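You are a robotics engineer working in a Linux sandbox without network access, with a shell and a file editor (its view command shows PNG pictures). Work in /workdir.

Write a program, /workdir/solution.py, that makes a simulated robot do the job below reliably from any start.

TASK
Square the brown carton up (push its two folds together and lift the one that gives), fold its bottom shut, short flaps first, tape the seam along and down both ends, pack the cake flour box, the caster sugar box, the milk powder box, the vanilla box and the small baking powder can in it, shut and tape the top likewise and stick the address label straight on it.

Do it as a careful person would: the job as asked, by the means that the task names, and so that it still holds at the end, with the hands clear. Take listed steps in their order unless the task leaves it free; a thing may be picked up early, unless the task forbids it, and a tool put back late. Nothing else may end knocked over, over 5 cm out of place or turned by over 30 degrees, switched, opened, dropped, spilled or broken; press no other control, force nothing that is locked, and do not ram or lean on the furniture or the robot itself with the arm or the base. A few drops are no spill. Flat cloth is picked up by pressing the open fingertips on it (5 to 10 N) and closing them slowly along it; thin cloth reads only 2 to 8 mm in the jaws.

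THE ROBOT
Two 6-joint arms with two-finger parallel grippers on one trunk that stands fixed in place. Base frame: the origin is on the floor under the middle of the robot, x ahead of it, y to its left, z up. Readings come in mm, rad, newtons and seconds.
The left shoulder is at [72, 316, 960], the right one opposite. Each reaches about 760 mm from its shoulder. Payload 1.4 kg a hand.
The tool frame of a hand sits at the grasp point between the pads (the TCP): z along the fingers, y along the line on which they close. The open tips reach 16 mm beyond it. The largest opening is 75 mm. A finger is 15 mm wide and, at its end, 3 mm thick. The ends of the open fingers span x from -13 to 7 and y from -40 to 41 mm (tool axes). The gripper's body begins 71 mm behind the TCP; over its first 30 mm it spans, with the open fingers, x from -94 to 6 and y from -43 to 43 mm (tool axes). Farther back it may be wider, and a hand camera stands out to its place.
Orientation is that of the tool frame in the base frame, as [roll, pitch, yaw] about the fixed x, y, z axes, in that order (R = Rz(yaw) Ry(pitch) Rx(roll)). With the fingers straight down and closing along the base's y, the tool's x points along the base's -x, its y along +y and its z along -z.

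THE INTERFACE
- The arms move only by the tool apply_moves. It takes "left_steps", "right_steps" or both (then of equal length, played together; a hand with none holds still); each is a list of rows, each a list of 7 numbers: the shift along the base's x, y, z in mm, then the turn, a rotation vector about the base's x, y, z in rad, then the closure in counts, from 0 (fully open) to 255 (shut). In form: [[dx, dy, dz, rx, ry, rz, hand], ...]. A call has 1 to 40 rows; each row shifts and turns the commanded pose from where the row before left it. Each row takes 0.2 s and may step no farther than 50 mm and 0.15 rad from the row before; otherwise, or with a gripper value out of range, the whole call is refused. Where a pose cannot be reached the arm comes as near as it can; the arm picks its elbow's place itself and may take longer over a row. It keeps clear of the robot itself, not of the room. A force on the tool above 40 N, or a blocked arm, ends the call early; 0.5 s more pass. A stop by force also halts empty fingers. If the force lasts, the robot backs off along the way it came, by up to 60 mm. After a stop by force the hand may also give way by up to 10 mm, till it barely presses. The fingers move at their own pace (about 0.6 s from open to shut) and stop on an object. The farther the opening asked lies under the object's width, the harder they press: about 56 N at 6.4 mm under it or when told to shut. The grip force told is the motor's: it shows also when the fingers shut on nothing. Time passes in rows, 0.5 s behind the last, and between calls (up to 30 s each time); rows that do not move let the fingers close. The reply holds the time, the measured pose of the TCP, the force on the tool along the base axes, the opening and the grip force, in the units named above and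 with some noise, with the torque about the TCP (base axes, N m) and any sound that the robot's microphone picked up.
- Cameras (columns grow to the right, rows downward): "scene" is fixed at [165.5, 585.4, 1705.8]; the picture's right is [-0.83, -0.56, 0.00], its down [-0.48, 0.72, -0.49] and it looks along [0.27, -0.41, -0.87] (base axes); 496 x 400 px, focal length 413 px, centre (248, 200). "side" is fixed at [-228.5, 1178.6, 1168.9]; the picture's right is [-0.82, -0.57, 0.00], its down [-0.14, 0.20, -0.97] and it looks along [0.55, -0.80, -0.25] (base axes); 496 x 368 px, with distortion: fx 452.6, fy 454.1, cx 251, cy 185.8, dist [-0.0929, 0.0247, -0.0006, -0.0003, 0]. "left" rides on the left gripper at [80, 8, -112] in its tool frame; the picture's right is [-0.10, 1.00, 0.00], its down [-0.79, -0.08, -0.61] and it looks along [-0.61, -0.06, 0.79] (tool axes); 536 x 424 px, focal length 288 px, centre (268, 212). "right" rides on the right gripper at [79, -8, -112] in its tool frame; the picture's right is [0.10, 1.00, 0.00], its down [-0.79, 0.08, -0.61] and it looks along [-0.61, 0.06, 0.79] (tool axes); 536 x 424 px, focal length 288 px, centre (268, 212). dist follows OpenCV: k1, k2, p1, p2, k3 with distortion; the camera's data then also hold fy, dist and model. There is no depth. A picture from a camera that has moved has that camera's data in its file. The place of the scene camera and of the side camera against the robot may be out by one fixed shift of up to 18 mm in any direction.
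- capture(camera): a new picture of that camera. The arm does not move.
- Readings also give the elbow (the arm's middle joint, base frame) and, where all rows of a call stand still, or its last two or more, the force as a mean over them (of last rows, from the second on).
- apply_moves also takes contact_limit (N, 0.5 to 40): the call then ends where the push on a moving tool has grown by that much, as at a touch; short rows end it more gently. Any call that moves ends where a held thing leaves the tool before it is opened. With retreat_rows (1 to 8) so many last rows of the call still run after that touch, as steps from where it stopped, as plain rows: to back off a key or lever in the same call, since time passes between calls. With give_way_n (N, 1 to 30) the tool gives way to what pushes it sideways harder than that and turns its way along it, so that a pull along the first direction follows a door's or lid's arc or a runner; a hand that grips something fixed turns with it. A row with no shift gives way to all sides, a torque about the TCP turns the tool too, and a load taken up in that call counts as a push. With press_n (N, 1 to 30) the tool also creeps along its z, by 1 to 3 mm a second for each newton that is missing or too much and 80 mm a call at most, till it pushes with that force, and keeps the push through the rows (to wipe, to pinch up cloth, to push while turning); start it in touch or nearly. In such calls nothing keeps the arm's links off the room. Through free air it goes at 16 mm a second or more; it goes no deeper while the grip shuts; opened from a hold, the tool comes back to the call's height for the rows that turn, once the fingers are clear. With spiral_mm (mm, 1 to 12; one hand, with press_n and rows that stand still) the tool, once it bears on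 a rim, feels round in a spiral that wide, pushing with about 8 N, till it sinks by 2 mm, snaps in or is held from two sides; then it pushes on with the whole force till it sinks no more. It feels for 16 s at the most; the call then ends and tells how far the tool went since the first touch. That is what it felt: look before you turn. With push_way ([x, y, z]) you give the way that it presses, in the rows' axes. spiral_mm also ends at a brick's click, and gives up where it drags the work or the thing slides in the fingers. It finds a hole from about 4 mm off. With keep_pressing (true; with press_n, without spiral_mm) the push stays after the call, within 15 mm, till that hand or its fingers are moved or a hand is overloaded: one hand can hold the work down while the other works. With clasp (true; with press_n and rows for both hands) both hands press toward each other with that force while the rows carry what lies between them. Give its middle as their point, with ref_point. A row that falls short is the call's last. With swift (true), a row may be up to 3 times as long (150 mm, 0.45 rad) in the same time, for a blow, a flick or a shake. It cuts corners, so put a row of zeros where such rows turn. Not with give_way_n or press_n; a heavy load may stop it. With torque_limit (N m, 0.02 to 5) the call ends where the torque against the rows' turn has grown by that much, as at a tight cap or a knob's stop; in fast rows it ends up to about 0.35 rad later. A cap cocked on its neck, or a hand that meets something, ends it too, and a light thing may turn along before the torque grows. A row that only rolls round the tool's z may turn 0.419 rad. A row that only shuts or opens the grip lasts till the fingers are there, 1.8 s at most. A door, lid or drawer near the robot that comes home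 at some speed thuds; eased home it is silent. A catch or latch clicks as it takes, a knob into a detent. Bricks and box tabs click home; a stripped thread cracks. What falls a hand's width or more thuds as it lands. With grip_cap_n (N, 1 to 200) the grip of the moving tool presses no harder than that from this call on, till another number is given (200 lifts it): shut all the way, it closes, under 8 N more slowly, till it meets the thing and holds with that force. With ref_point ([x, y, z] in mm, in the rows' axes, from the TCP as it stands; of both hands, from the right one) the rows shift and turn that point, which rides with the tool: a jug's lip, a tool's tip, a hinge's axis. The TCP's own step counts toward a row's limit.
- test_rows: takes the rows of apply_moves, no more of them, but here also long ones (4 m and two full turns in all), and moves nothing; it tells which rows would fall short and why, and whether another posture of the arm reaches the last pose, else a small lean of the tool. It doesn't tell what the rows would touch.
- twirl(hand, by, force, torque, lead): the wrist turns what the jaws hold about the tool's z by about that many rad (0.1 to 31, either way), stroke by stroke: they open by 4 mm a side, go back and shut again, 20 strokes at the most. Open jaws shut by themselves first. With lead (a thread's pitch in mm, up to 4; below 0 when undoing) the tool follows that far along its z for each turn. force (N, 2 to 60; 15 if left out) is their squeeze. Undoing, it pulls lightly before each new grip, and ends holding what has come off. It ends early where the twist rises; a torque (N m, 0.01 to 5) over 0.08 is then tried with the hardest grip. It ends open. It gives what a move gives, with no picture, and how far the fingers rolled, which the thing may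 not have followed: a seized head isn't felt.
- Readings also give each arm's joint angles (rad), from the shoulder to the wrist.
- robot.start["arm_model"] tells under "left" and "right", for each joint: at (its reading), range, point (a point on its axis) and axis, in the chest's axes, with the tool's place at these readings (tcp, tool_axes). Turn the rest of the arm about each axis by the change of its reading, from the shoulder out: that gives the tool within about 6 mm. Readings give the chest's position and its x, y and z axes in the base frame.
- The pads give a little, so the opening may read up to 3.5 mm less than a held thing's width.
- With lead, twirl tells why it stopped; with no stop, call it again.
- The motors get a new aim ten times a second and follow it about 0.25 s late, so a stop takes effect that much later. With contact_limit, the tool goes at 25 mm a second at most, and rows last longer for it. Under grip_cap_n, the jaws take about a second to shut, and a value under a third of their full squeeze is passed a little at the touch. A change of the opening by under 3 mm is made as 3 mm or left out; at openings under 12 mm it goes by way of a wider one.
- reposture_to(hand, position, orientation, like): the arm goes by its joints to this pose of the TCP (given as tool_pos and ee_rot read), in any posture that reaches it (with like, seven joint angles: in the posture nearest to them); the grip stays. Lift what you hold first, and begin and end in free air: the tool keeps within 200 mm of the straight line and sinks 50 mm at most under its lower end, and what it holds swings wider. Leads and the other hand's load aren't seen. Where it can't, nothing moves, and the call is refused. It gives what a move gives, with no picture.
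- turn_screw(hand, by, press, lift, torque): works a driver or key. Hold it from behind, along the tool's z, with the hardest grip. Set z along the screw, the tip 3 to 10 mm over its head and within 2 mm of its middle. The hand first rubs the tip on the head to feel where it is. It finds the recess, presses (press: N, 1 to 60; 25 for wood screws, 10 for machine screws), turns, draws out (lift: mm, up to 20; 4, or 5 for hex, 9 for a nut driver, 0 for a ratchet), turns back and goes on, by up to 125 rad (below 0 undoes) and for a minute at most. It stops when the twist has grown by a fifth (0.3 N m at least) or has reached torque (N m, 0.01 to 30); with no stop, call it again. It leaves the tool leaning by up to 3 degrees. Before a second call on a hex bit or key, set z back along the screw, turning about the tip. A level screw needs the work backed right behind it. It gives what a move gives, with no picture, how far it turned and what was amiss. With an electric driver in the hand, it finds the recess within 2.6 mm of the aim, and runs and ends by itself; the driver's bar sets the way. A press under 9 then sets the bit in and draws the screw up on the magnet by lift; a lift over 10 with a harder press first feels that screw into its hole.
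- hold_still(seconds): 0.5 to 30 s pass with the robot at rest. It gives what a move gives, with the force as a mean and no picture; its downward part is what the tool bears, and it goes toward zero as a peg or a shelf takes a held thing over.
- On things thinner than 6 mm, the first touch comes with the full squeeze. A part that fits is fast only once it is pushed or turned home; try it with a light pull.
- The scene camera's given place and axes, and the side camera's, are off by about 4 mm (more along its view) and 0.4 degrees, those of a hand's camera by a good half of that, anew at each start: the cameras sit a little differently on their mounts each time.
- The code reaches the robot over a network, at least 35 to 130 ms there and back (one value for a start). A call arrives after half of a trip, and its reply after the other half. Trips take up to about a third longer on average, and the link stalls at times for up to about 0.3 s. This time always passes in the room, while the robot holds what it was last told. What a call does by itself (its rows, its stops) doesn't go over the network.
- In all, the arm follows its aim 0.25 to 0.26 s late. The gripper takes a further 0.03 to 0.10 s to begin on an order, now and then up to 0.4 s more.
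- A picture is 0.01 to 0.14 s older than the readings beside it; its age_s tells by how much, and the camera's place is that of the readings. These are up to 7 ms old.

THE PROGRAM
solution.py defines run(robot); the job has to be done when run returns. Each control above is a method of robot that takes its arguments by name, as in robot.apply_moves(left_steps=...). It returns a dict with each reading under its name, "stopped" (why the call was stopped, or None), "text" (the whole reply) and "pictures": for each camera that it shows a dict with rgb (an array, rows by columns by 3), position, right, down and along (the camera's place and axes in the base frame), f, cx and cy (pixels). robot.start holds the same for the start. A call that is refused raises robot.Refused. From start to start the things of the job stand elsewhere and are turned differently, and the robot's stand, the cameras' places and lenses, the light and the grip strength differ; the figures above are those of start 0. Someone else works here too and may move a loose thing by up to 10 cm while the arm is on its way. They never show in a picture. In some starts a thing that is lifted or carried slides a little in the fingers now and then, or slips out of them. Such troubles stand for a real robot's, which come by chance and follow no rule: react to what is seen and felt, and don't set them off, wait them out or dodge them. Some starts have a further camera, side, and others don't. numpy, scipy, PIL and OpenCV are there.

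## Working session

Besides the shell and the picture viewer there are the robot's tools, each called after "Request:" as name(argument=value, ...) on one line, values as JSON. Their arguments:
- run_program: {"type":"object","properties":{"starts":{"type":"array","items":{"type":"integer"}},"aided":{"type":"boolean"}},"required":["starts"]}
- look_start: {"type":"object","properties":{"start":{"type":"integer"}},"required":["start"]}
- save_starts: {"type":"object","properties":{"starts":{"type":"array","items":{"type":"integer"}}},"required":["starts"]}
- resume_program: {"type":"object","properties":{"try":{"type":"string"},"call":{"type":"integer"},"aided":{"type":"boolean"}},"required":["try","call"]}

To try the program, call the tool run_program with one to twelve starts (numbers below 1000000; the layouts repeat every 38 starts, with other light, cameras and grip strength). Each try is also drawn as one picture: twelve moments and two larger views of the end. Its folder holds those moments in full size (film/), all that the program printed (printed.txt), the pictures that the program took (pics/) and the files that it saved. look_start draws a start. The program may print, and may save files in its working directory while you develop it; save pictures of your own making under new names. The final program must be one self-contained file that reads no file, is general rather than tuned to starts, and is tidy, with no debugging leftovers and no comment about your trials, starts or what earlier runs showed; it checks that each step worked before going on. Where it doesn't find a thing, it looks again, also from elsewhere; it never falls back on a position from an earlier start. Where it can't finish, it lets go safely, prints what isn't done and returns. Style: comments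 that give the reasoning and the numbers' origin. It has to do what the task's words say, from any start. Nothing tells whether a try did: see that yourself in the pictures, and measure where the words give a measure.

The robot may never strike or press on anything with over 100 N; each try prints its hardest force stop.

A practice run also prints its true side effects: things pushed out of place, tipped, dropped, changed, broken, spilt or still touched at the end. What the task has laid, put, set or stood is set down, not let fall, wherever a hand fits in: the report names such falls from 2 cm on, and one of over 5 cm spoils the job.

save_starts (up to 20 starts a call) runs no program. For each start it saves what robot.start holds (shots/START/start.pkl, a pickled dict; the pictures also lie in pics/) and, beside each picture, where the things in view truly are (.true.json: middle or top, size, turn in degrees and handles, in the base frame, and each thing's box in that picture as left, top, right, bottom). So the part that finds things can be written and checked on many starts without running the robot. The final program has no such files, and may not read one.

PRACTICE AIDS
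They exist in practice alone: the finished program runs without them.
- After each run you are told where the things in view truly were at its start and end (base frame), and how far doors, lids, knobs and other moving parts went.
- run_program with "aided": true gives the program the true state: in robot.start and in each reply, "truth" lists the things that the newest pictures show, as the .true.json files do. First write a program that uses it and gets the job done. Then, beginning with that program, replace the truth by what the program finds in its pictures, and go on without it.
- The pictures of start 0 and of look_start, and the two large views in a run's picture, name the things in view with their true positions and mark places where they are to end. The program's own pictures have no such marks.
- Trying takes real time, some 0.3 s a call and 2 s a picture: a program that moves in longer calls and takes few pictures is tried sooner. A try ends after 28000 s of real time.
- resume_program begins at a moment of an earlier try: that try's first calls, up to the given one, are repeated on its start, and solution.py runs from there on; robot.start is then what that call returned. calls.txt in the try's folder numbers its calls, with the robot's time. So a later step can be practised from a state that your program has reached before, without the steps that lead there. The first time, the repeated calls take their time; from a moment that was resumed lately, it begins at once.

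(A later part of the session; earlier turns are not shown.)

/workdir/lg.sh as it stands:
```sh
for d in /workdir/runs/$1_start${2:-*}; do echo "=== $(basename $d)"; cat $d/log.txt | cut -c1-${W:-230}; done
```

```bash
cd /workdir && cat src/h_erect.py src/m_label.py
```

```text
# ----------------------------------------------------------------------------------------------
# From the flat carton to one that stands square with its bottom up.
# ----------------------------------------------------------------------------------------------
# A fold opens only if it is pushed at its hinge, between the two layers. With the hands leant in by
# 35 degrees, the upper corner of the fingertips is there when the lower one is on the table: at the
# left fold with shut jaws, at the right one, which hovers 5 mm, with the jaws 7 mm open.
FOLD_JAWS = {LEFT: 0, RIGHT: 7}
FOLD_TIP = {hand: TOE - s * (3 + FOLD_JAWS[hand] / 2) * Y for hand, s in SIDE.items()}
CREEP = 10    # seconds in which a crease that is held gives all that it will; it then keeps 0.6 of its angle


def fold_push(carton, hand, p, tilt):
    return with_point(p, rot(carton.away, -SIDE[hand] * 35) @ pointing(tilt, azimuth(carton.away)), FOLD_TIP[hand])


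def lying(carton, skew):
    """The carton risen to this skew, with its near wall still where it lies on the table."""
    risen = carton.but(skew=skew)
    return risen.at(risen.p + carton.wall(NEAR)[0] - risen.wall(NEAR)[0], risen.R)


def fold(carton, hand, offset):
    """A point on the left or right fold, so far from its middle away from the robot."""
    return carton.wall(NEAR if hand == LEFT else FAR)[0] + SIDE[hand] * LONG / 2 * carton.along + offset * carton.away


def roof_press(carton, skew, tilt, height):
    """The left fingertip on the wall that is uppermost, 70 mm from the right fold."""
    p = fold(lying(carton, skew), RIGHT, 0) + 70 * carton.along + (CARD + height) * Z
    return with_point(p, leaning(LEFT, carton.along, 18, tilt), TOE + 3 * Y)


def opening(carton, offset, *tilts):
    """Over the folds, at them, and with the right one raised."""
    return [{hand: fold_push(carton, hand, fold(lying(carton, skew), hand, offset) + SIDE[hand] * gap * carton.along + height * Z, tilt)
             for hand, tilt in zip(SIDE, tilts)} for skew, gap, height in ((carton.skew, 6, 0), (carton.skew, 35, 48), (45, 0, 0), (100, 0, 0))]


SQUARE = Work(opening, (-25, -10, -38), (33, 21, 44), (33, 21, 44), touches=("table",))
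OVERFOLD = Work(lambda carton, tilt: [{LEFT: roof_press(carton, skew, tilt, height)} for skew, height in ((95, 40), (138, 0))], (12, 22, 32))


def open_folds(job):
    """Push the folds together, and lead the right one up along its arc."""
    carton, (offset, *tilts) = job.carton, job.choose(SQUARE)
    along, flat = carton.along, carton.skew < 8

    def pose(hand, p):
        return fold_push(carton, hand, p, tilts[hand == RIGHT])

    def tip(hand):
        return job.arm[hand].point(FOLD_TIP[hand])

    def span():
        return np.linalg.norm(tip(LEFT) - tip(RIGHT))

    def go(left, *rights, force=0.0, speed=60):
        for hand, arm in job.arm.items():
            arm.push, arm.touch = -SIDE[hand] * force * unit(left - rights[-1]), FOLD_TIP[hand]
        job.lead_both(*({LEFT: pose(LEFT, left), RIGHT: pose(RIGHT, p)} for p in rights), speed=speed, wait=1)

    left, right = fold(carton, LEFT, offset) + 5 * along, fold(carton, RIGHT, offset) - 7 * along - 1.3 * Z
    # The fingertips' corners are blunt: in touch with both folds they read 6 mm less than the folds lie apart.
    chord = np.linalg.norm(fold(carton, LEFT, 0) - fold(carton, RIGHT, 0)) - 6
    for hand, arm in job.arm.items():
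        arm.grip = jaws(FOLD_JAWS[hand])
    job.approach({LEFT: pose(LEFT, left + 60 * Z), RIGHT: pose(RIGHT, right + 60 * Z)})
    go(left + 18 * Z, right + 18 * Z)
    job.settle(*SIDE, tries=2)
    # Touching the table tells its height better than pictures do. The left hand stays on it as a stop.
    go(left - 4 * Z, right - 4 * Z * flat, speed=40)
    # The right one creeps up to its fold in short steps, for its rubber would jam on the table in a long one.
    floor, rise = tip(RIGHT)[2], 0.0
    for _ in range(9):
        here, missing = tip(RIGHT), span() - chord
        if missing < 2.5:
            break
        job.lead(RIGHT, pose(RIGHT, vec(*here[:2], floor + rise) + min(missing + 4, 9) * along), speed=30, wait=1)
        rise = min(3.0, rise + 1.5 * ((tip(RIGHT) - here) @ along < 2) - max(0, tip(RIGHT)[2] - floor - 1.5))
    left, right = tip(LEFT), vec(*tip(RIGHT)[:2], floor)
    for force, sink in ((4, 3), (9, 2)) if flat else ():
        go(left - 3 * Z, right - sink * Z, force=force)
        require(abs(span() - chord) < 8, "the fingers are not on the folds")
    left, right, closed = tip(LEFT), tip(RIGHT), span()
    hinge = right - WIDE * (Z * sind(carton.skew) - along * cosd(carton.skew))
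    skew = carton.skew
    # The creases resist with 0.45 N m. Nearly flat, that takes 20 N, for want of leverage; then less and less.
    for goal, force in ((4, 15), (9, 20), (16, 17), (24, 12), (45, 6), (70, 3), (100, 3)):
        if goal > skew:
            angles = np.linspace(skew, goal, 2 + int((goal - skew) / 12))[1:]
            go(left - 2 * Z, *(hinge + WIDE * (Z * sind(angle) - along * cosd(angle)) for angle in angles), force=force)
            skew = goal
            if flat and goal <= 24:
                require(span() > closed - 20, "a finger slipped off its fold")
                require(goal < 24 or span() < closed - 4, "the fold did not give")
    carton = lying(carton, 100)
    job.note(CARTON, carton.at(carton.p + along * ((tip(RIGHT) - fold(carton, RIGHT, 0)) @ along), carton.R))


def square_up(job):
    """Open the carton, and bend it on to its stop at 135 degrees, from where it springs back to square."""
    for _ in range(3):
        if job.carton.skew < 8 and not job.suits(OPENING_UP, job.carton):
            drag_flat(job, OPENING_UP)
    (tilt,) = job.choose(OVERFOLD)
    open_folds(job)
    carton, left, right = job.carton, job.arm[LEFT], job.arm[RIGHT]
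    left.push = 0 * Z
    job.shift(LEFT, 35 * carton.along + 48 * Z)
    job.travel({LEFT: roof_press(carton, 100, tilt, 30)}, wait=1)
    job.settle(LEFT, tries=1)
    left.touch = TOE
    job.lead(LEFT, roof_press(carton, 100, tilt, 0), (*roof_press(carton, 100, tilt, -4), -2.5 * Z), speed=50, wait=1)
    right.push = 0 * Z
    job.lead(RIGHT, shifted(right.aim, -25 * carton.along), shifted(right.aim, 40 * Z - 70 * carton.along))
    job.lead(LEFT, *(roof_press(carton, skew, tilt, -5.5) for skew in np.linspace(105, 138, 6)), speed=60, wait=1)
    job.pause(CREEP + 2)
    job.lead(LEFT, *((*roof_press(carton, skew, tilt, height), 0 * Z) for skew, height in
                     ((130, -4), (122, -3), (115, -3), (108, -2), (101, -1), (95, 0), (95, 40))), speed=70)
    require(is_square(find_lying(job, 92)), "the carton sprang back out of square")


def is_square(carton):
    return abs(carton.skew - 90) < 9


def find_lying(job, skew):
    return job.locate(CARTON, *(lying(job.carton, guess) for guess in (skew, 2, 20, 40, 60, 78, 92, 108)))


# Carrying the carton by a long flap, as (pitch, share of the way, gap to the table). An edge that dragged
# along the seam would shear the carton, so that part of the way, and the turn, come last.
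LANDING = (1, 26), (1, 3), (1, -1)
RAISING = [(0, 0, 0), (11, 0, 0), (22, 0, 0), (38, 0, 3), (55, 0.35, 14), (72, 0.75, 24), *((90, *stage) for stage in LANDING)]
HOISTING = [(0, 0, 0), (0, 0, 10), (0, 0, 26), *((0, *stage) for stage in LANDING)]
SAG = 4    # degrees by which the carton's weight bends the flap that it hangs from


def pinching(states, wall, lean, aside, bends):
    """Stages that lead the carton through (state, flap's bend) pairs, with the way onto its flap before and off it after."""
    def stage(k, off=False):
        # Off the flap, the fingertips clear its edge by 10 to 20 mm. Leant more, the hand needs less reach upward.
        (state, bent), above = states[k], off and states[k][0].stands
        return {LEFT: flap_pinch(state, wall, state.flaps[UP, wall] + bent, 52 if above else lean, aside + 25 * above,
                                 59 + 45 * off + 11 * above, bends[k]), CARTON: state}

    return [stage(0, True), *map(stage, range(len(states))), stage(-1, True)]


def carrying(carton, goal, wall, lean, aside, bend=0.0):
    """Stages that stand the carton at the goal. If it lies, it is taken by its roof's flap.

    The hand cannot lie level so near the robot: it begins steeper by bend degrees, and the flap bends that much.
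    """
    turn, way = azimuth(goal.along) - azimuth(carton.along), goal.p - carton.p
    across, plan, states = way @ carton.away * carton.away, HOISTING if carton.stands else RAISING, []
    for pitch, share, gap in plan:
        R = rot(Z, share ** 3 * turn) @ rot(carton.along, pitch) @ carton.R
        states.append((carton.at(carton.p + share * across + share ** 3 * (way - across), R).resting(gap), -SAG * (gap > 0)))
    return pinching(states, wall, lean, aside, [max(bend - pitch, 0) for pitch, _, _ in plan])


def shearing(carton, wall, lean, aside):
    """Stages that square the standing carton: bent in, the flap presses the opposite edge down while its own wall is moved."""
    square = carton.but(skew=92.0)
    square = square.at(square.p + carton.wall(OPPOSITE[wall])[0] - square.wall(OPPOSITE[wall])[0], square.R)
    return pinching([(carton, 0), (carton, 10), (square, 10), (square, 0)], wall, lean, aside, [0] * 4)


STANDING_PINCHES = list(product((NEAR, FAR), (34, 20), (-20, 20)))
LYING_PINCHES = [(FAR, lean, aside, bend) for bend in (22, 32, 40) for aside in (-20, -55, 20) for lean in (34, 22, 44)]
PICK_UP = Work(lambda carton, pinch: pinching([(lying(carton, 90), 0)], *pinch[:3], pinch[3:])[:2], LYING_PINCHES)
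OPENING_UP = [SQUARE, OVERFOLD, PICK_UP]
SHEAR = Work(lambda carton, pinch: shearing(carton, *pinch), STANDING_PINCHES)


def handle(job, work, state):
    """Pinch a long flap, take the carton through the stages of this work, and let go."""
    stages, arm, lies = work.stages(state, *job.choose(work, state)), job.arm[LEFT], not job.carton.stands
    before, first, *way, landing, last, after = (stage[LEFT] for stage in stages)
    arm.grip, arm.touch = jaws(44), 0 * Z
    job.approach({LEFT: before})
    job.lead(LEFT, first, speed=70, wait=1)
    arm.grip = SHUT
    if lies:
        job.lead(LEFT, *(shifted(first, height * Z) for height in (0, 4, 10, 16)), way.pop(0), way.pop(0), speed=80, wait=1)
    else:
        job.grip({LEFT: SHUT}, wait=5)
    require(1 < arm.width < 6, "the fingers missed the flap")
    job.note(CARTON, stages[-1][CARTON].resting())
    job.lead(LEFT, *way, speed=100, wait=2)
    job.lead(LEFT, landing, last, speed=30, wait=2)
    job.catch_up([LEFT], Z)
    job.grip({LEFT: jaws(40)}, wait=3)
    job.lead(LEFT, after, wait=1)
    job.locate(CARTON)


def carry(job, works, later):
    """Stand the carton, whether it lies or stands, where these works can be done, and if it can be the later ones too."""
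    carton = job.carton
    pinches = [pinch for pinch in (STANDING_PINCHES if carton.stands else LYING_PINCHES)
               if job.ease(carrying(carton, carton, *pinch)[:2]) > 0]
    require(pinches, "the fingers cannot get at a long flap")
    way = Work(lambda goal, pinch: carrying(carton, goal, *pinch), pinches)
    upright = Carton(carton.p, np.column_stack([carton.along, -carton.away, Z])).resting()
    handle(job, way, job.standing_place([*works, way], later, upright))


def flat_press(carton, hand, tilt, out, offset, height):
    """A fingertip on the flat carton, so far out along the seam and offset away from the robot."""
    p = carton.p * [1, 1, 0] + SIDE[hand] * out * carton.along + offset * carton.away + (TABLE + 8 + height) * Z
    return touching(p, Z, leaning(hand, carton.along, min(out / 4.4, 25), tilt))


def dragging(goal):
    return Work(lambda carton, out, offset, tilt: [{hand: flat_press(state, hand, tilt, out, offset, height) for hand in SIDE}
                                                   for state in (carton, goal) for height in (0, 40)],
                (140, 110, 88), (-15, 25), (20, 32, 44), touches=("table",))


def drag_flat(job, works):
    """Drag the flat carton by two fingertips to where these works can be done."""
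    carton = job.carton
    rim = np.array([(x, y, 0, 0.0) for x, y in product(np.linspace(-185, 185, 13), np.linspace(-125, 125, 9)) if abs(x) > 180 or abs(y) > 120])

    def gap(state):
        axes = np.column_stack([state.along, -state.away, Z])
        return job.room.clearance(carried(rim, vec(*state.p[:2], TABLE + 4), axes), but=(CARTON, "table"))

    places, heading = [], azimuth(carton.along)
    for dx, dy, turn in product(range(-75, 76, 15), range(-60, 61, 12), range(-28, 29, 7)):
        state = carton.put(carton.p[0] + dx, carton.p[1] + dy, heading + turn)
        if gap(state) > 4 and gap(carton.put(*(state.p + carton.p)[:2] / 2, heading + turn / 2)) > min(4, gap(carton)) - 2:
            places.append((state, (np.hypot(dx, dy) + 2 * abs(turn)) / 1500 + np.exp((job.table_edge + 100 - state.p[0]) / 8)))
    goal = job.best_place(works, places)
    require(goal, "there is no place on the table where the carton can be opened")
    if distance(goal.pose, carton.pose) < 1:
        return
    out, offset, tilt = job.choose(dragging(goal))

    def stage(state, height, force):
        # The card slides on the table at 0.3 of the load; the rubber tips hold on it at more.
        drag = 0.3 * force * (state is goal) * (goal.p - carton.p) / (np.linalg.norm(goal.p - carton.p) + 10)
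        return {hand: (*flat_press(state, hand, tilt, out, offset, height), drag - force * Z) for hand in SIDE}

    for arm in job.arm.values():
        arm.grip, arm.touch = SHUT, TIP
    job.approach({hand: flat_press(carton, hand, tilt, out, offset, 40) for hand in SIDE})
    job.lead_both(stage(carton, 0, 0), stage(carton, -3, 3), speed=40, wait=1)
    job.lead_both(stage(goal, -3, 3), speed=40, wait=2)
    job.catch_up(SIDE, X + Y)
    job.relax()
    job.lead_both({hand: shifted(arm.aim, 40 * Z) for hand, arm in job.arm.items()}, speed=80)
    job.note(CARTON, goal)
    find_lying(job, carton.skew)
# ----------------------------------------------------------------------------------------------
# The label. As the leaflet shows it: lengthwise on one long flap, centred, from the edge to the seam.
# ----------------------------------------------------------------------------------------------
LABEL_BITE = 20.0    # the label overhangs the feeder's peel bar by some 28 mm
LABEL_BALLS = np.array(list(product((-13, 37, 87), (-30, 30), (-8,), (16.0,))))


def label_axes(skew):
    """The tool's axes in those of the pinched end; the hand is skewed to stay clear of the robot."""
    return rot(Z, skew) @ frame(X, y=Z)


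def label_jaws(pitch):
    """The opening at which the upper fingertip passes 6 mm over the label while the lower one is 4 mm under it."""
    return (LABEL_BITE * sind(pitch) + 10) / cosd(pitch)


def label_pinch(label, skew, pitch, width, bend=0.0, back=0.0, height=0.0):
    """The lower finger's face under the free end, which is bent up about the first third; or so far back from there and over it."""
    end = label.p + label.R @ (LABEL_LENGTH / 3 * vec(-0.5 - cosd(bend), 0, sind(bend)) + vec(-back, 0, height))
    R = label.R @ rot(Y, pitch)
    return with_point(end + R @ vec(LABEL_BITE, 0, width / 2), R @ label_axes(skew))


def before_label(label, pitch, skew, height):
    return label_pinch(label, skew, pitch, label_jaws(pitch), 0, LABEL_BITE * cosd(pitch) + 7, height)


class HangingLabel(Thing):
    """The label in the jaws, with p at the fingertips: from its pinched third on, the other two droop."""

    spread = (5, 5, 2, 2, 2, 4, 8, 8)

    def __init__(self, p, R):
        self.p, self.R, self.droops = p, R, vec(15, 3)

    def changed(self, by):
        by = np.pad(by, (0, 8 - len(by)))
        return super().changed(by).but(droops=self.droops + by[6:])

    def boxes(self):
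        thirds, start = [], -LABEL_BITE * X
        for droop in np.cumsum([0, *self.droops]):
            R = rot(Y, droop)
            thirds.append(Box(start + LABEL_LENGTH / 6 * R[:, 0], R, (LABEL_LENGTH / 3, LABEL_WIDTH, 0.4)))
            start = start + LABEL_LENGTH / 3 * R[:, 0]
        return self.placed(thirds)

    solids = boxes

    def edges(self):
        """Its outline: the creases between the thirds do not show."""
        ends, faces = box_edges(self.boxes())
        kept = [12 * third + edge for third in range(3) for edge in range(4)] + [4, 6, 29, 31]
        return ends[kept], faces[kept]


def label_place(carton):
    """On the long flap to the right, its free end toward the robot."""
    along = carton.along * np.sign(carton.along[0])
    return LABEL.at(carton.top + 36 * cross(along, Z), np.column_stack([along, cross(Z, along), Z]))


def laying(carton, hold, back, height):
    """The hand with the label's far end dipped by 25 degrees, the pinched end so far back from its place and over it."""
    place = label_place(carton)
    return holding(place.at(place.p + place.R @ vec(LABEL_BITE - LABEL_LENGTH / 2 - back, 0, height), place.R @ rot(Y, 25)), hold)


def label_press(carton, tilt, along, height):
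    place = label_place(carton)
    return touching(place.p + place.R @ vec(along, 0, height), Z, pointing(tilt, azimuth(place.p - vec(60, -300, 0))))


# The far end touches first; then the hand comes down on an arc about it, opens a little and draws back.
LAYING_ARC = (-18, 85), (-16, 52), (-7, 35), (-2, 20), (0, 6)
DRAWING_BACK = (12, 9), (40, 10), (60, 50)
PINCHING = Work(lambda label, *choice: [{RIGHT: before_label(label, *choice, height)} for height in (-4, 40, 90)],
                (35, 45, 53, 60, 65), (15, 24, 5), touches=(ADDRESS, LABEL_FEEDER), width=40, enough=2 * ENOUGH)
PRESSING = Work(lambda carton, tilt: [{RIGHT: label_press(carton, tilt, along, height)} for along, height in ((-45, 0), (45, 0), (0, 40))],
                (20, 32, 44), touches=(ADDRESS,))


def take_label(job, pitch, skew):
    """The hand cannot lie level here. So the lower finger first lifts the free end, which the jaws then bend down."""
    label, arm, width = job.things[ADDRESS], job.arm[RIGHT], label_jaws(pitch)

    def pose(opening, bend, height=0.0):
        return *label_pinch(label, skew, pitch, opening, bend, 0, height), 0 * Z, jaws(opening)

    arm.grip, arm.touch = jaws(width), TIP
    job.approach({RIGHT: before_label(label, pitch, skew, 40)}, ADDRESS)
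    view = job.look(RIGHT)
    view.doubt = ON_HAND
    label = fitted(label, (4, 4, 4, 0, 0, 2), [view], [], CLOSE_REACHES)[0]
    job.lead(RIGHT, before_label(label, pitch, skew, -4), speed=60, wait=1)
    job.settle(RIGHT, tries=2)
    job.lead(RIGHT, pose(width, 0, -4), speed=30, wait=1)
    job.lead(RIGHT, *(pose(share * width, (1 - share) * pitch) for share in np.linspace(0.9, 0, 10)), speed=15, wait=3)
    require(arm.width < 2, "the fingers caught the feeder")
    del job.room.things[ADDRESS]
    arm.held = carried(LABEL_BALLS, TIP, label_axes(skew).T)
    job.lead(RIGHT, pose(0, pitch, 40), pose(0, pitch, 85), speed=40, wait=1)


def measure_label(job, hold):
    """The other hand's camera tells whether the label came along, and how it has shifted and turned between the pads."""
    arm, views = job.arm[RIGHT], []
    guess, arm.held = HangingLabel(arm.point(hold[0]), arm.pose()[1] @ hold[1]), LABEL_BALLS[:0]
    for swing in (0, -40, 30):
        views += job.pictures(guess.p + 45 * guess.R[:, 0] - 10 * Z, [LEFT], swing, 330)
        label, sure = found(guess, views, [], grid(16, 16, 4), range(-12, 13, 4))
        if sure >= SURE:
            p, R = hold_of(label, guess.pose)
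            return hold[0] + hold[1] @ (p * [1, 1, 0]), hold[1] @ rot(Z, azimuth(R[:, 0]))
    raise Trouble("the label is not in the fingers")


def lay_label(job):
    arm, (pitch, skew) = job.arm[RIGHT], job.choose(PINCHING, job.things[ADDRESS])
    hold = TIP, label_axes(skew).T
    works = [Work(lambda carton: [{RIGHT: laying(carton, hold, *place)} for place in LAYING_ARC[::4] + DRAWING_BACK[1:]]), PRESSING]
    if not job.suits(works, job.carton):
        turn_round(job, job.standing_place(works, [], job.carton, range(25, 81, 5)))
    take_label(job, pitch, skew)
    try:
        job.travel({RIGHT: laying(job.carton, hold, *LAYING_ARC[0])})
        job.settle(RIGHT, tries=2)
        hold = measure_label(job, hold)
        job.lead(RIGHT, *(laying(job.carton, hold, *place) for place in LAYING_ARC), speed=30, wait=1)
    finally:
        arm.held = None
    job.grip({RIGHT: jaws(10)}, wait=4)
    job.lead(RIGHT, *(laying(job.carton, hold, *place) for place in DRAWING_BACK), speed=30)


def press_label(job):
    carton, arm, (tilt,) = job.carton, job.arm[RIGHT], job.choose(PRESSING)
    arm.grip, arm.touch = SHUT, TIP
    job.approach({RIGHT: label_press(carton, tilt, 0, 40)})
    for along in (38, 0, -38):
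        job.lead(RIGHT, *((*label_press(carton, tilt, along, height), -force * Z) for height, force in ((15, 0), (-2, 0), (-2, 7))), speed=40, wait=3)
        job.lead(RIGHT, (*label_press(carton, tilt, along, 0), 0 * Z), label_press(carton, tilt, along, 15), speed=60)
    job.lead(RIGHT, label_press(carton, tilt, -38, 40))
    label = job.locate(ADDRESS, label_place(carton))
    return abs(azimuth(label.R.T @ label_place(carton).R[:, 0]))


def stick_label(job):
    on_feeder = job.things[ADDRESS]
    job.attempt("lay the label on", lambda: lay_label(job), lambda: job.locate(ADDRESS, on_feeder, hands=[RIGHT]))
    require(job.attempt("press the label down", lambda: press_label(job)) < 6, "the label is askew")
```

```bash
cd /workdir && W=170 bash lg.sh 075 81 | tail -25; W=170 bash lg.sh 075 96 | tail -70
```

```text
=== 075_start81
frame [-1.4 -0.6  1. ] can(-2,0) gun(-1,-0) flour(1,0) sugar(0,0) powder(0,0) vanilla(-0,0) label(1,-0) carton(0,-0)
edge 283.0541305506201 views 20 carton (447,62,746) az84 sk2 0,0,0,0
-- finding the things cpu 34s == ck1 call 34 t78
#49 release_gun:4 gun (583,-269,779) az-63 m0.93/1v 0s d(1,-1,2) yaw0.0 tilt0
-- readying the tape gun cpu 1s == ck2 call 50 t105
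#88 find_lying:1 carton (461,132,817) az83 sk93 0,0,0,0 m0.56/2v 1s d(-0,1,-2) r(-0,-0,0.4) sk0 0,0,?,0
-- squaring the carton up cpu 2s == ck3 call 89 t175
#105 handle:19 carton (424,58,866) az120 sk76 -0,2,1,-5 m0.56/2v 1s d(4,-1,-1) r(0,0,0.2) sk1 -0,2,1,0
-- standing it up cpu 8s == ck4 call 106 t215
#121 handle:19 carton (437,45,864) az121 sk91 -2,0,-1,-8 m0.63/2v 1s d(2,2,-2) r(0,1,0.8) sk-0 -2,0,-0,-2
#133 fold_short_flaps:17 carton (416,105,863) az119 sk86 44,6,-1,-9 m0.62/2v 3s d(2,1,-3) r(0,0,0.2) sk-0 1,-0,1,-4
While trying to fold the short flaps: a short flap is not folded.
#138 attempt:11 carton (416,106,863) az120 sk85 43,5,1,-8 m0.62/2v 1s d(2,3,-3) r(0,-0,0.7) sk-1 -0,-1,2,-2
#152 handle:19 carton (428,46,863) az120 sk86 43,4,1,-9 m0.61/2v 2s d(3,2,-3) r(0,0,0.2) sk-0 0,-3,2,-3
#164 fold_short_flaps:17 carton (405,103,863) az120 sk86 44,6,-0,-9 m0.61/2v 3s d(2,1,-3) r(-0,0,-0.4) sk0 1,-0,1,-3
While trying to fold the short flaps: a short flap is not folded.
#169 attempt:11 carton (404,105,863) az121 sk86 43,5,1,-8 m0.61/2v 2s d(1,3,-3) r(0,-0,0.6) sk-1 0,-1,2,-3
#181 fold_short_flaps:17 carton (377,163,864) az123 sk85 44,7,1,-8 m0.61/2v 3s d(1,2,-2) r(1,0,0.4) sk-1 -0,1,2,-3
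While trying to fold the short flaps: a short flap is not folded.
#186 attempt:11 carton (378,163,864) az123 sk85 44,6,0,-10 m0.61/2v 2s d(1,2,-2) r(0,0,0.6) sk-1 -0,0,2,-4
FAILED folding the bottom shut Trouble('could not fold the short flaps') ['shut_bottom:2709', 'fold_shut:1949', 'attempt:1510']
#163 fold_short_flaps:17 carton (436,48,864) az116 sk90 86,91,1,-9 m0.57/2v 1s d(7,-2,-3) r(-0,0,0.3) sk1 1,1,2,-4
   c 167 crease:16 [30.] d(7,-2,-3) r(-1,0,0.3) sk1 1,1,2,-4 the carton is not where it was
#179 crease:31 carton (442,53,865) az116 sk88 89,91,43,-7 m0.57/2v 2s d(6,-0,-1) r(-0,0,-0.2) sk-0 1,2,2,-2
#194 crease:31 carton (447,56,863) az116 sk89 88,88,40,29 m0.53/2v 2s d(6,1,-4) r(-1,1,-0.1) sk-0 1,-1,-0,-0
#206 flatten:15 carton (456,57,864) az115 sk88 85,89,40,48 m0.51/2v 1s d(5,-0,-2) r(-1,1,-0.4) sk0 -3,-1,-7,1
While trying to press the long flaps down: the long flaps stand up too far.
#211 attempt:11 carton (457,57,864) az115 sk88 86,90,41,48 m0.51/2v 1s d(5,-1,-2) r(-1,1,-0.4) sk0 -2,0,-5,1
-- folding the bottom shut cpu 17s == ck5 call 212 t461
#215 take_gun:1 gun (512,-250,778) az-57 m0.93/1v 0s d(0,-2,1) yaw0.0 tilt0
#259 release_gun:4 gun (509,-246,778) az-58 m0.94/1v 0s d(-0,-1,1) yaw-0.2 tilt0
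   tape #############   tape ##...
   tape #############   tape #####
#269 tape_right_half:13 carton (458,59,863) az115 sk87 90,90,90,90 m0.56/2v 1s d(6,0,-3) r(-1,1,-0.1) sk0 -0,-0,-0,-0
#281 act:7 carton (481,111,864) az-162 sk88 90,90,90,90 m0.54/2v 2s d(7,-1,-2) r(-1,1,-0.1) sk0 0,0,-0,-0
#293 act:7 carton (470,99,863) az-149 sk87 90,90,90,90 m0.57/2v 1s d(5,-3,-3) r(-0,0,-0.0) sk0 0,0,-0,-0
#305 act:7 carton (416,57,864) az-70 sk88 90,90,90,90 m0.55/2v 1s d(7,-1,-2) r(-1,0,-0.2) sk0 0,0,-0,-0
#308 take_gun:1 gun (509,-247,778) az-58 m0.93/1v 0s d(-0,-2,1) yaw-0.1 tilt0
While trying to take the tape gun: the fingers missed the gun's handle.
#323 attempt:11 gun (544,-241,778) az-64 m0.97/1v 0s d(1,-2,1) yaw-0.0 tilt0
#326 take_gun:1 gun (544,-240,777) az-63 m0.95/1v 0s d(1,-0,0) yaw0.4 tilt0
#371 release_gun:4 gun (509,-247,778) az-58 m0.94/1v 0s d(0,-1,1) yaw-0.2 tilt0
   tape #############   tape #....
   tape #############   tape #####
#381 tape_right_half:13 carton (416,57,864) az110 sk88 90,90,90,90 m0.53/2v 1s d(6,-1,-2) r(-1,1,-0.2) sk0 -0,0,-0,-0
-- taping the bottom cpu 17s == ck6 call 382 t783
#399 find_either_way_up:1 carton (414,62,792) az102 sk93 1,-1,-0,1 m0.61/2v 2s d(6,-1,-1) r(-1,1,-1.0) sk0 0,-2,-1,0
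-- turning the carton over cpu 5s == ck7 call 400 t821
#414 spread_long_flaps:14 carton (416,56,792) az95 sk93 1,-1,-11,-8 m0.62/2v 1s d(5,-3,-0) r(-1,1,-1.1) sk0 1,-2,-1,-0
#426 splay_short_flaps:15 carton (419,54,793) az100 sk91 -37,-34,-11,-6 m0.52/2v 1s d(2,-2,1) r(-1,1,-0.4) sk-1 -1,1,-0,2
   c 439 pack:21 [31.] d(2,-2,1) r(-1,1,-0.4) sk-1 -1,1,-0,2 the carton is not where it was
#450 pack:39 carton (420,52,793) az100 sk92 -40,-33,-11,-6 m0.58/2v 1s d(3,-4,1) r(0,1,0.2) sk-0 -4,1,-0,1
   c 464 pack:21 [28.] d(3,-3,1) r(0,1,0.2) sk-0 -4,1,-0,1 the carton is not where it was
#475 pack:39 carton (422,52,792) az100 sk92 -41,-33,-11,-7 m0.57/2v 1s d(4,-4,-0) r(0,1,-0.1) sk-0 -5,1,-1,1
#500 pack:39 carton (425,35,793) az101 sk92 -40,-33,-11,-6 m0.55/2v 1s d(3,-3,1) r(-0,1,-0.1) sk-0 -4,1,-1,1
#525 pack:39 carton (441,14,793) az97 sk93 -38,-34,-11,-6 m0.54/2v 1s d(3,-2,1) r(-0,1,-0.5) sk0 -1,0,-1,1
   c 529 pack:9 [43.] d(1,-2,-1) yaw87.9 tilt0 
#550 pack:39 carton (440,15,793) az97 sk93 -37,-35,-11,-7 m0.51/2v 1s d(2,-2,0) r(-1,1,-0.6) sk0 -1,-1,-0,1
-- packing cpu 19s == ck8 call 551 t1096
#563 fold_short_flaps:17 carton (442,14,790) az98 sk94 74,76,-9,-11 m0.59/2v 1s d(4,-2,-2) r(-1,0,-0.1) sk1 1,1,1,-3
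#586 crease:31 carton (446,19,792) az94 sk94 84,90,38,-9 m0.60/2v 1s d(4,-2,-1) r(-0,0,-0.2) sk1 2,1,2,-1
#602 crease:31 carton (420,26,791) az94 sk91 85,85,31,27 m0.56/2v 2s d(3,-1,-1) r(0,1,0.3) sk0 1,0,2,-0
#614 flatten:15 carton (421,30,793) az92 sk90 86,88,36,27 m0.53/2v 1s d(1,2,0) r(-1,1,-0.8) sk0 1,3,1,0
While trying to press the long flaps down: the long flaps stand up too far.
#619 attempt:11 carton (424,30,792) az92 sk90 86,88,37,27 m0.55/2v 1s d(4,2,-1) r(-1,1,-0.6) sk-0 0,3,2,0
   c 624 act:3 [32.] d(4,2,-1) r(-1,1,-0.7) sk-0 0,3,2,? the carton is not where it was
#631 act:7 carton (431,62,791) az104 sk90 87,87,37,27 m0.55/2v 2s d(4,-1,-1) r(-1,1,-0.5) sk0 1,2,2,0
#643 flatten:15 carton (446,72,793) az99 sk89 88,89,49,49 m0.53/2v 1s d(1,1,1) r(-1,0,-1.1) sk-1 1,2,3,3
-- folding the top shut cpu 17s == ck9 call 644 t1320
#647 take_gun:1 gun (509,-248,778) az-58 m0.93/1v 0s d(0,-2,1) yaw-0.1 tilt0
   hold 667 m0.39 [ 3.1  0.5 19.6]
   hold 683 m0.39 [ 6.7  0.  16.4]
#693 release_gun:4 gun (509,-248,778) az-58 m0.93/1v 0s d(1,-2,1) yaw0.2 tilt0
   tape #############   tape .....
   tape #############   tape .....
While trying to tape the seam: the tape has not taken everywhere.
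#704 attempt:11 carton (449,72,791) az99 sk90 90,90,90,90 m0.53/2v 1s d(4,1,-1) r(-1,1,-0.7) sk0 0,0,0,-0
#707 take_gun:1 gun (509,-248,778) az-58 m0.94/1v 0s d(1,-2,1) yaw0.2 tilt0
#753 release_gun:4 gun (509,-248,778) az-58 m0.95/1v 0s d(0,-2,1) yaw0.7 tilt0
   tape .....########   tape .....
   tape .....########   tape .....
While trying to tape the seam: the tape has not taken everywhere.
#764 attempt:11 carton (421,205,790) az111 sk91 90,90,90,90 m0.56/2v 2s d(4,0,-3) r(-1,1,-0.2) sk0 0,0,-0,-0
#767 take_gun:1 gun (510,-248,778) az-58 m0.94/1v 0s d(0,-2,1) yaw0.8 tilt0
   hold 786 m0.38 [ 3.  -0.1 15.3]
   ! 790 run_strip:15 heard: rip | stopped in row 6 (left hand): the force on the tool passed its limit at 40 N (the readings are from after the stop); the commanded pose
   hold 796 m0.13 [ 3.  -0.1 15.3]
#806 release_gun:4 gun (523,-276,778) az-55 m0.58/1v 0s d(-5,14,1) yaw1.6 tilt0 BAD
While trying to tape the seam: stopped in row 6 (left hand): the force on the tool passed its limit at 40 N (the readings are from after the stop); the commanded pose is 
#811 attempt:11 carton (420,205,789) az110 sk91 90,90,90,90 m0.52/2v 1s d(4,-1,-3) r(-1,0,-0.6) sk1 0,0,-0,-0
FAILED taping the top Trouble('could not tape the seam') ['tape_top:2726', 'tape_seam:2183', 'attempt:1510']
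```

```bash
cd /workdir && d=runs/075_start96; grep -E "^(2[2-5][0-9]|6[5-9][0-9]|7[2-4][0-9]|78[3-9]|79[0-6]) (run_strip|hold_shut|withdraw)|^   (hold|!) " $d/moves.txt | cut -c1-190 | sed 's/  */ /g; s/\[ /[/g' | tail -90
```

```text
 hold 226 m0.36 [1.6 -0.8 -0.2]
227 hold_shut:10 l[421 134 988] e[0 1 -2] r[0 0 0] F[0 0 1] w75.0
231 hold_shut:11 l[420 135 955] e[-1 2 -1] r[0 0 0] F[0 -1 1] w75.0
232 hold_shut:12 l[413 134 914] e[-8 1 -5] r[0 2 0] F[0 0 20] w39.8
233 run_strip:10 r[520 -84 864] e[2 -4 -2] r[-1 0 0] F[1 1 -2] w21.8
 hold 234 m0.37 [-0.1 -0.6 0.9]
235 run_strip:12 r[522 -82 868] e[2 -2 2] r[0 -1 0] F[-1 0 -1] w21.8
238 run_strip:15 r[507 -56 858] e[-4 0 -8] r[0 1 0] F[6 -7 -6] w21.8 l[414 131 915] e[-7 -2 -3] r[0 1 0] F[-3 4 19] w39.6
 ! 239 run_strip:16 heard: rip
239 run_strip:16 r[505 -57 878] e[-5 -1 -13] r[0 2 0] F[3 -7 -8] w21.8
240 run_strip:17 r[495 -34 936] e[-5 0 -6] r[0 1 0] F[-2 -2 -7] w21.8 l[413 134 914] e[-8 0 -4] r[0 2 0] F[0 0 19] w39.5
 ! 241 run_strip:18 heard: rip
241 run_strip:18 r[494 -36 924] e[-6 -2 0] r[-1 1 0] F[0 0 -1] w21.8
242 run_strip:20 r[496 -36 926] e[-4 -2 -2] r[-1 0 0] F[-2 -2 2] w21.8
 ! 243 run_strip:28 heard: rip
243 run_strip:28 r[480 6 927] e[-6 2 -1] r[0 1 0] F[-2 -4 2] w21.8
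 ! 244 run_strip:28 heard: rip
244 run_strip:28 r[463 46 927] e[-4 1 -1] r[0 1 0] F[-2 -4 3] w21.8
245 run_strip:24 l[409 171 959] e[5 1 1] r[0 -1 0] F[0 -1 -3] w39.1
246 run_strip:25 l[330 473 971] e[1 3 -2] r[1 0 -1] F[0 0 -2] w39.1
 ! 247 run_strip:28 heard: rip, rip
247 run_strip:28 r[432 111 928] e[-7 8 0] r[1 1 0] F[-1 -4 2] w21.8
 ! 248 run_strip:29 heard: snap
248 run_strip:29 r[442 91 1020] e[-2 -1 -10] r[-1 1 0] F[-1 0 -7] w21.8
 hold 250 m0.37 [1.3 -1.2 2.1]
 hold 337 m0.37 [-0.2 -0.2 1. ]
 hold 345 m0.39 [-1.2 -0.6 0.7]
 ! 349 run_strip:15 heard: rip
 ! 350 run_strip:16 heard: rip
 ! 353 run_strip:20 heard: rip
 ! 354 run_strip:28 heard: rip
 ! 355 run_strip:28 heard: rip
 ! 358 run_strip:28 heard: rip
 ! 359 run_strip:29 heard: snap
 hold 361 m0.38 [-0. -0.7 2. ]
 hold 658 m0.37 [0. -0.9 -1.1]
659 hold_shut:10 l[438 161 916] e[4 5 0] r[1 -1 0] F[-4 0 -1] w74.5
663 hold_shut:11 l[431 155 884] e[-3 -1 1] r[0 0 0] F[-1 1 2] w71.5
664 hold_shut:12 l[422 156 840] e[-12 0 -7] r[0 3 0] F[1 1 20] w39.5
666 run_strip:10 r[465 -76 789] e[-2 0 -7] r[-1 1 0] F[1 1 -2] w22.0
668 run_strip:12 r[483 -77 799] e[15 -1 4] r[0 -2 -2] F[0 1 -6] w21.8
671 run_strip:15 r[457 -54 792] e[-7 -3 -4] r[-1 1 1] F[5 -7 -8] w21.8 l[423 154 841] e[-11 -2 -6] r[0 2 0] F[-1 4 19] w39.3
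672 run_strip:16 r[456 -55 815] e[-9 -3 -6] r[-1 2 0] F[1 -8 -8] w21.8
673 run_strip:17 r[454 -32 872] e[-7 -5 0] r[-1 1 1] F[-3 -3 -6] w21.8 l[422 156 840] e[-11 0 -7] r[0 3 0] F[-1 0 19] w39.3
674 run_strip:18 r[454 -33 856] e[-6 -6 2] r[-1 1 1] F[2 0 -2] w21.8
675 run_strip:20 r[455 -34 856] e[-6 -7 -1] r[-1 1 1] F[-1 -2 1] w21.8
 ! 676 run_strip:28 heard: rip
676 run_strip:28 r[454 12 857] e[-6 -2 -1] r[0 1 1] F[-2 -4 3] w21.8
 ! 677 run_strip:28 heard: rip
677 run_strip:28 r[448 58 857] e[-5 0 0] r[0 1 1] F[-2 -5 2] w21.8
678 run_strip:24 l[431 195 885] e[3 -1 -2] r[0 0 1] F[0 -1 -1] w38.9
679 run_strip:25 l[334 474 971] e[5 4 -2] r[0 0 -1] F[0 1 -2] w38.9
 ! 680 run_strip:28 heard: rip
680 run_strip:28 r[438 126 858] e[-7 4 0] r[1 1 1] F[-2 -5 2] w21.8
 ! 681 run_strip:29 heard: snap
681 run_strip:29 r[443 106 959] e[-3 -5 0] r[-1 1 0] F[2 4 -3] w21.8
 hold 718 m0.37 [0.8 -0.8 0.1]
723 hold_shut:11 l[435 158 854] e[0 1 -1] r[0 0 0] F[1 0 2] w42.6
724 hold_shut:12 l[428 161 840] e[-8 4 -5] r[1 2 0] F[1 0 19] w39.8
726 run_strip:10 r[469 -75 787] e[-1 1 -6] r[0 0 0] F[1 1 -1] w21.8
 hold 727 m0.39 [-0.6 -1.7 0.3]
728 run_strip:12 r[468 -75 788] e[-3 1 -5] r[0 0 0] F[-1 0 -1] w21.8
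 ! 731 run_strip:15 heard: rip
731 run_strip:15 r[468 -52 793] e[-1 -1 -1] r[0 0 0] F[1 -7 -8] w21.8 l[428 158 840] e[-7 1 -5] r[1 2 0] F[-1 4 20] w39.8
 ! 732 run_strip:16 heard: rip
732 run_strip:16 r[465 -52 818] e[-3 -1 0] r[0 0 0] F[0 -9 -8] w21.8
733 run_strip:17 r[462 -29 874] e[-3 -3 5] r[0 0 0] F[-4 -4 -4] w21.8 l[427 160 839] e[-9 4 -6] r[1 2 0] F[0 0 20] w39.8
734 run_strip:18 r[462 -32 856] e[-3 -5 5] r[-1 1 -1] F[1 1 -1] w21.8
735 run_strip:20 r[432 -64 820] e[-32 -38 -35] r[-8 7 0] F[0 0 -2] w21.8
 ! 736 run_strip:28 heard: snap
736 run_strip:28 r[433 -62 788] e[-51 -79 -67] r[-15 12 -3] F[-3 -8 -3] w21.8
737 run_strip:28 r[445 -66 784] e[-57 -131 -71] r[-23 13 -8] F[-4 -13 0] w21.8
738 run_strip:24 l[434 195 881] e[5 -1 -4] r[0 -1 0] F[0 0 -2] w39.6
739 run_strip:25 l[334 473 969] e[5 3 -4] r[0 0 -1] F[0 -1 -3] w39.6
740 run_strip:28 r[457 68 769] e[-48 -64 -86] r[-14 11 0] F[-3 -8 -3] w21.8
741 run_strip:29 r[507 116 959] e[0 -4 2] r[-1 0 0] F[4 4 -4] w21.8
 hold 743 m0.38 [3.9 -0.4 5.8]
 hold 778 m0.37 [1.4 -0.9 0.6]
783 hold_shut:11 l[391 283 853] e[1 -1 0] r[0 0 0] F[0 0 2] w42.8
784 hold_shut:12 l[383 284 840] e[-7 0 -4] r[0 1 0] F[0 1 21] w39.8
785 run_strip:10 r[468 64 791] e[-3 1 -1] r[0 0 0] F[-4 -2 -3] w21.8
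787 run_strip:12 r[473 64 784] e[1 0 -7] r[0 0 -1] F[-1 0 -7] w21.8
790 run_strip:15 r[476 87 808] e[-6 5 2] r[1 0 1] F[1 1 0] w30.9 l[384 283 841] e[-2 0 -2] r[0 0 0] F[-1 1 5] w39.8
793 withdraw:9 l[387 279 904] e[3 -4 -8] r[0 0 0] F[0 1 -1] w39.8
794 withdraw:9 r[482 70 867] e[7 -18 -12] r[-3 0 -1] F[-1 -2 -7] w21.8
 ! 795 put_gun_down:1 heard: snap
```

```bash
cd /workdir && W=330 bash lg.sh 075 91 | tail -12; W=260 bash lg.sh 075 101 | tail -12
```

```text
=== 075_start91
frame [-7.4 -1.1  0.9] can(-0,0) gun(-0,1) flour(0,-0) sugar(0,-0) powder(0,0) vanilla(-0,0) label(0,0) carton(0,-0)
edge 227.38262014528448 views 20 carton (389,79,747) az89 sk2 0,0,0,0
-- finding the things cpu 34s == ck1 call 34 t80
#47 release_gun:4 gun (558,-262,780) az-61 m0.93/1v 0s d(1,-3,3) yaw0.7 tilt0
-- readying the tape gun cpu 0s == ck2 call 48 t106
   ! 69 open_folds:48 left hand out of reach, approached as far as the arm can: row 1 (row 1: the arm would meet the robot's body; short by 12.0 mm and 0.052 rad)
While trying to square the carton up: a move fell short.
   ! 70 relax:2 left hand out of reach, approached as far as the arm can: row 1 (row 1: the arm would meet the robot's body; short by 12.0 mm and 0.052 rad)
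FAILED squaring the carton up Trouble('a move fell short') ['erect_carton:2700', 'attempt:1506', 'withdraw:1486', 'relax:446', 'lead_both:390', '_follow:117', 'follow:371', 'play:383', '_send:126', 'send:337', 'require:27']
-- taping the bottom cpu 14s == ck6 call 323 t664
#340 find_either_way_up:1 carton (405,36,792) az114 sk93 -1,1,2,-0 m0.58/2v 2s d(1,-1,-1) r(-0,0,-0.1) sk0 -1,-0,1,-1
-- turning the carton over cpu 6s == ck7 call 341 t702
#355 spread_long_flaps:14 carton (405,29,794) az108 sk91 -1,1,-9,-12 m0.52/2v 1s d(-2,-4,1) r(-0,0,1.3) sk-1 -1,-0,2,-4
#367 splay_short_flaps:15 carton (413,31,792) az111 sk93 -38,-35,-10,-8 m0.49/2v 1s d(-1,1,-0) r(-0,-0,0.1) sk0 1,-2,1,1
#392 pack:39 carton (413,31,793) az110 sk93 -38,-36,-10,-9 m0.47/2v 1s d(-0,1,0) r(-0,-0,-0.2) sk1 0,-3,1,-0
#416 pack:39 carton (413,31,793) az111 sk93 -38,-36,-10,-8 m0.49/2v 1s d(-0,2,0) r(-0,-0,0.0) sk0 0,-3,1,0
#439 pack:39 carton (412,23,794) az111 sk92 -38,-33,-10,-7 m0.50/2v 1s d(-1,0,2) r(-0,0,0.0) sk-0 1,-1,0,1
   ! 457 let_go_of:3 left hand out of reach, approached as far as the arm can: row 1 (row 1: the arm can't take that pose from this posture; short by 0.0 mm and 0.052 rad)
While trying to pack the vanilla box: a move fell short.
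   ! 458 relax:2 stopped in row 2 (left hand): the force on the tool passed its limit at 43 N (the readings are from after the stop); the commanded pose is now the measured one
FAILED packing Trouble('stopped in row 2 (left hand): the force on the tool passed its limit at 43 N (the readings are from after the stop); the commanded pose is now the measured one') ['pack_goods:2534', 'attempt:1506', 'withdraw:1486', 'relax:446', 'lead_bo
```

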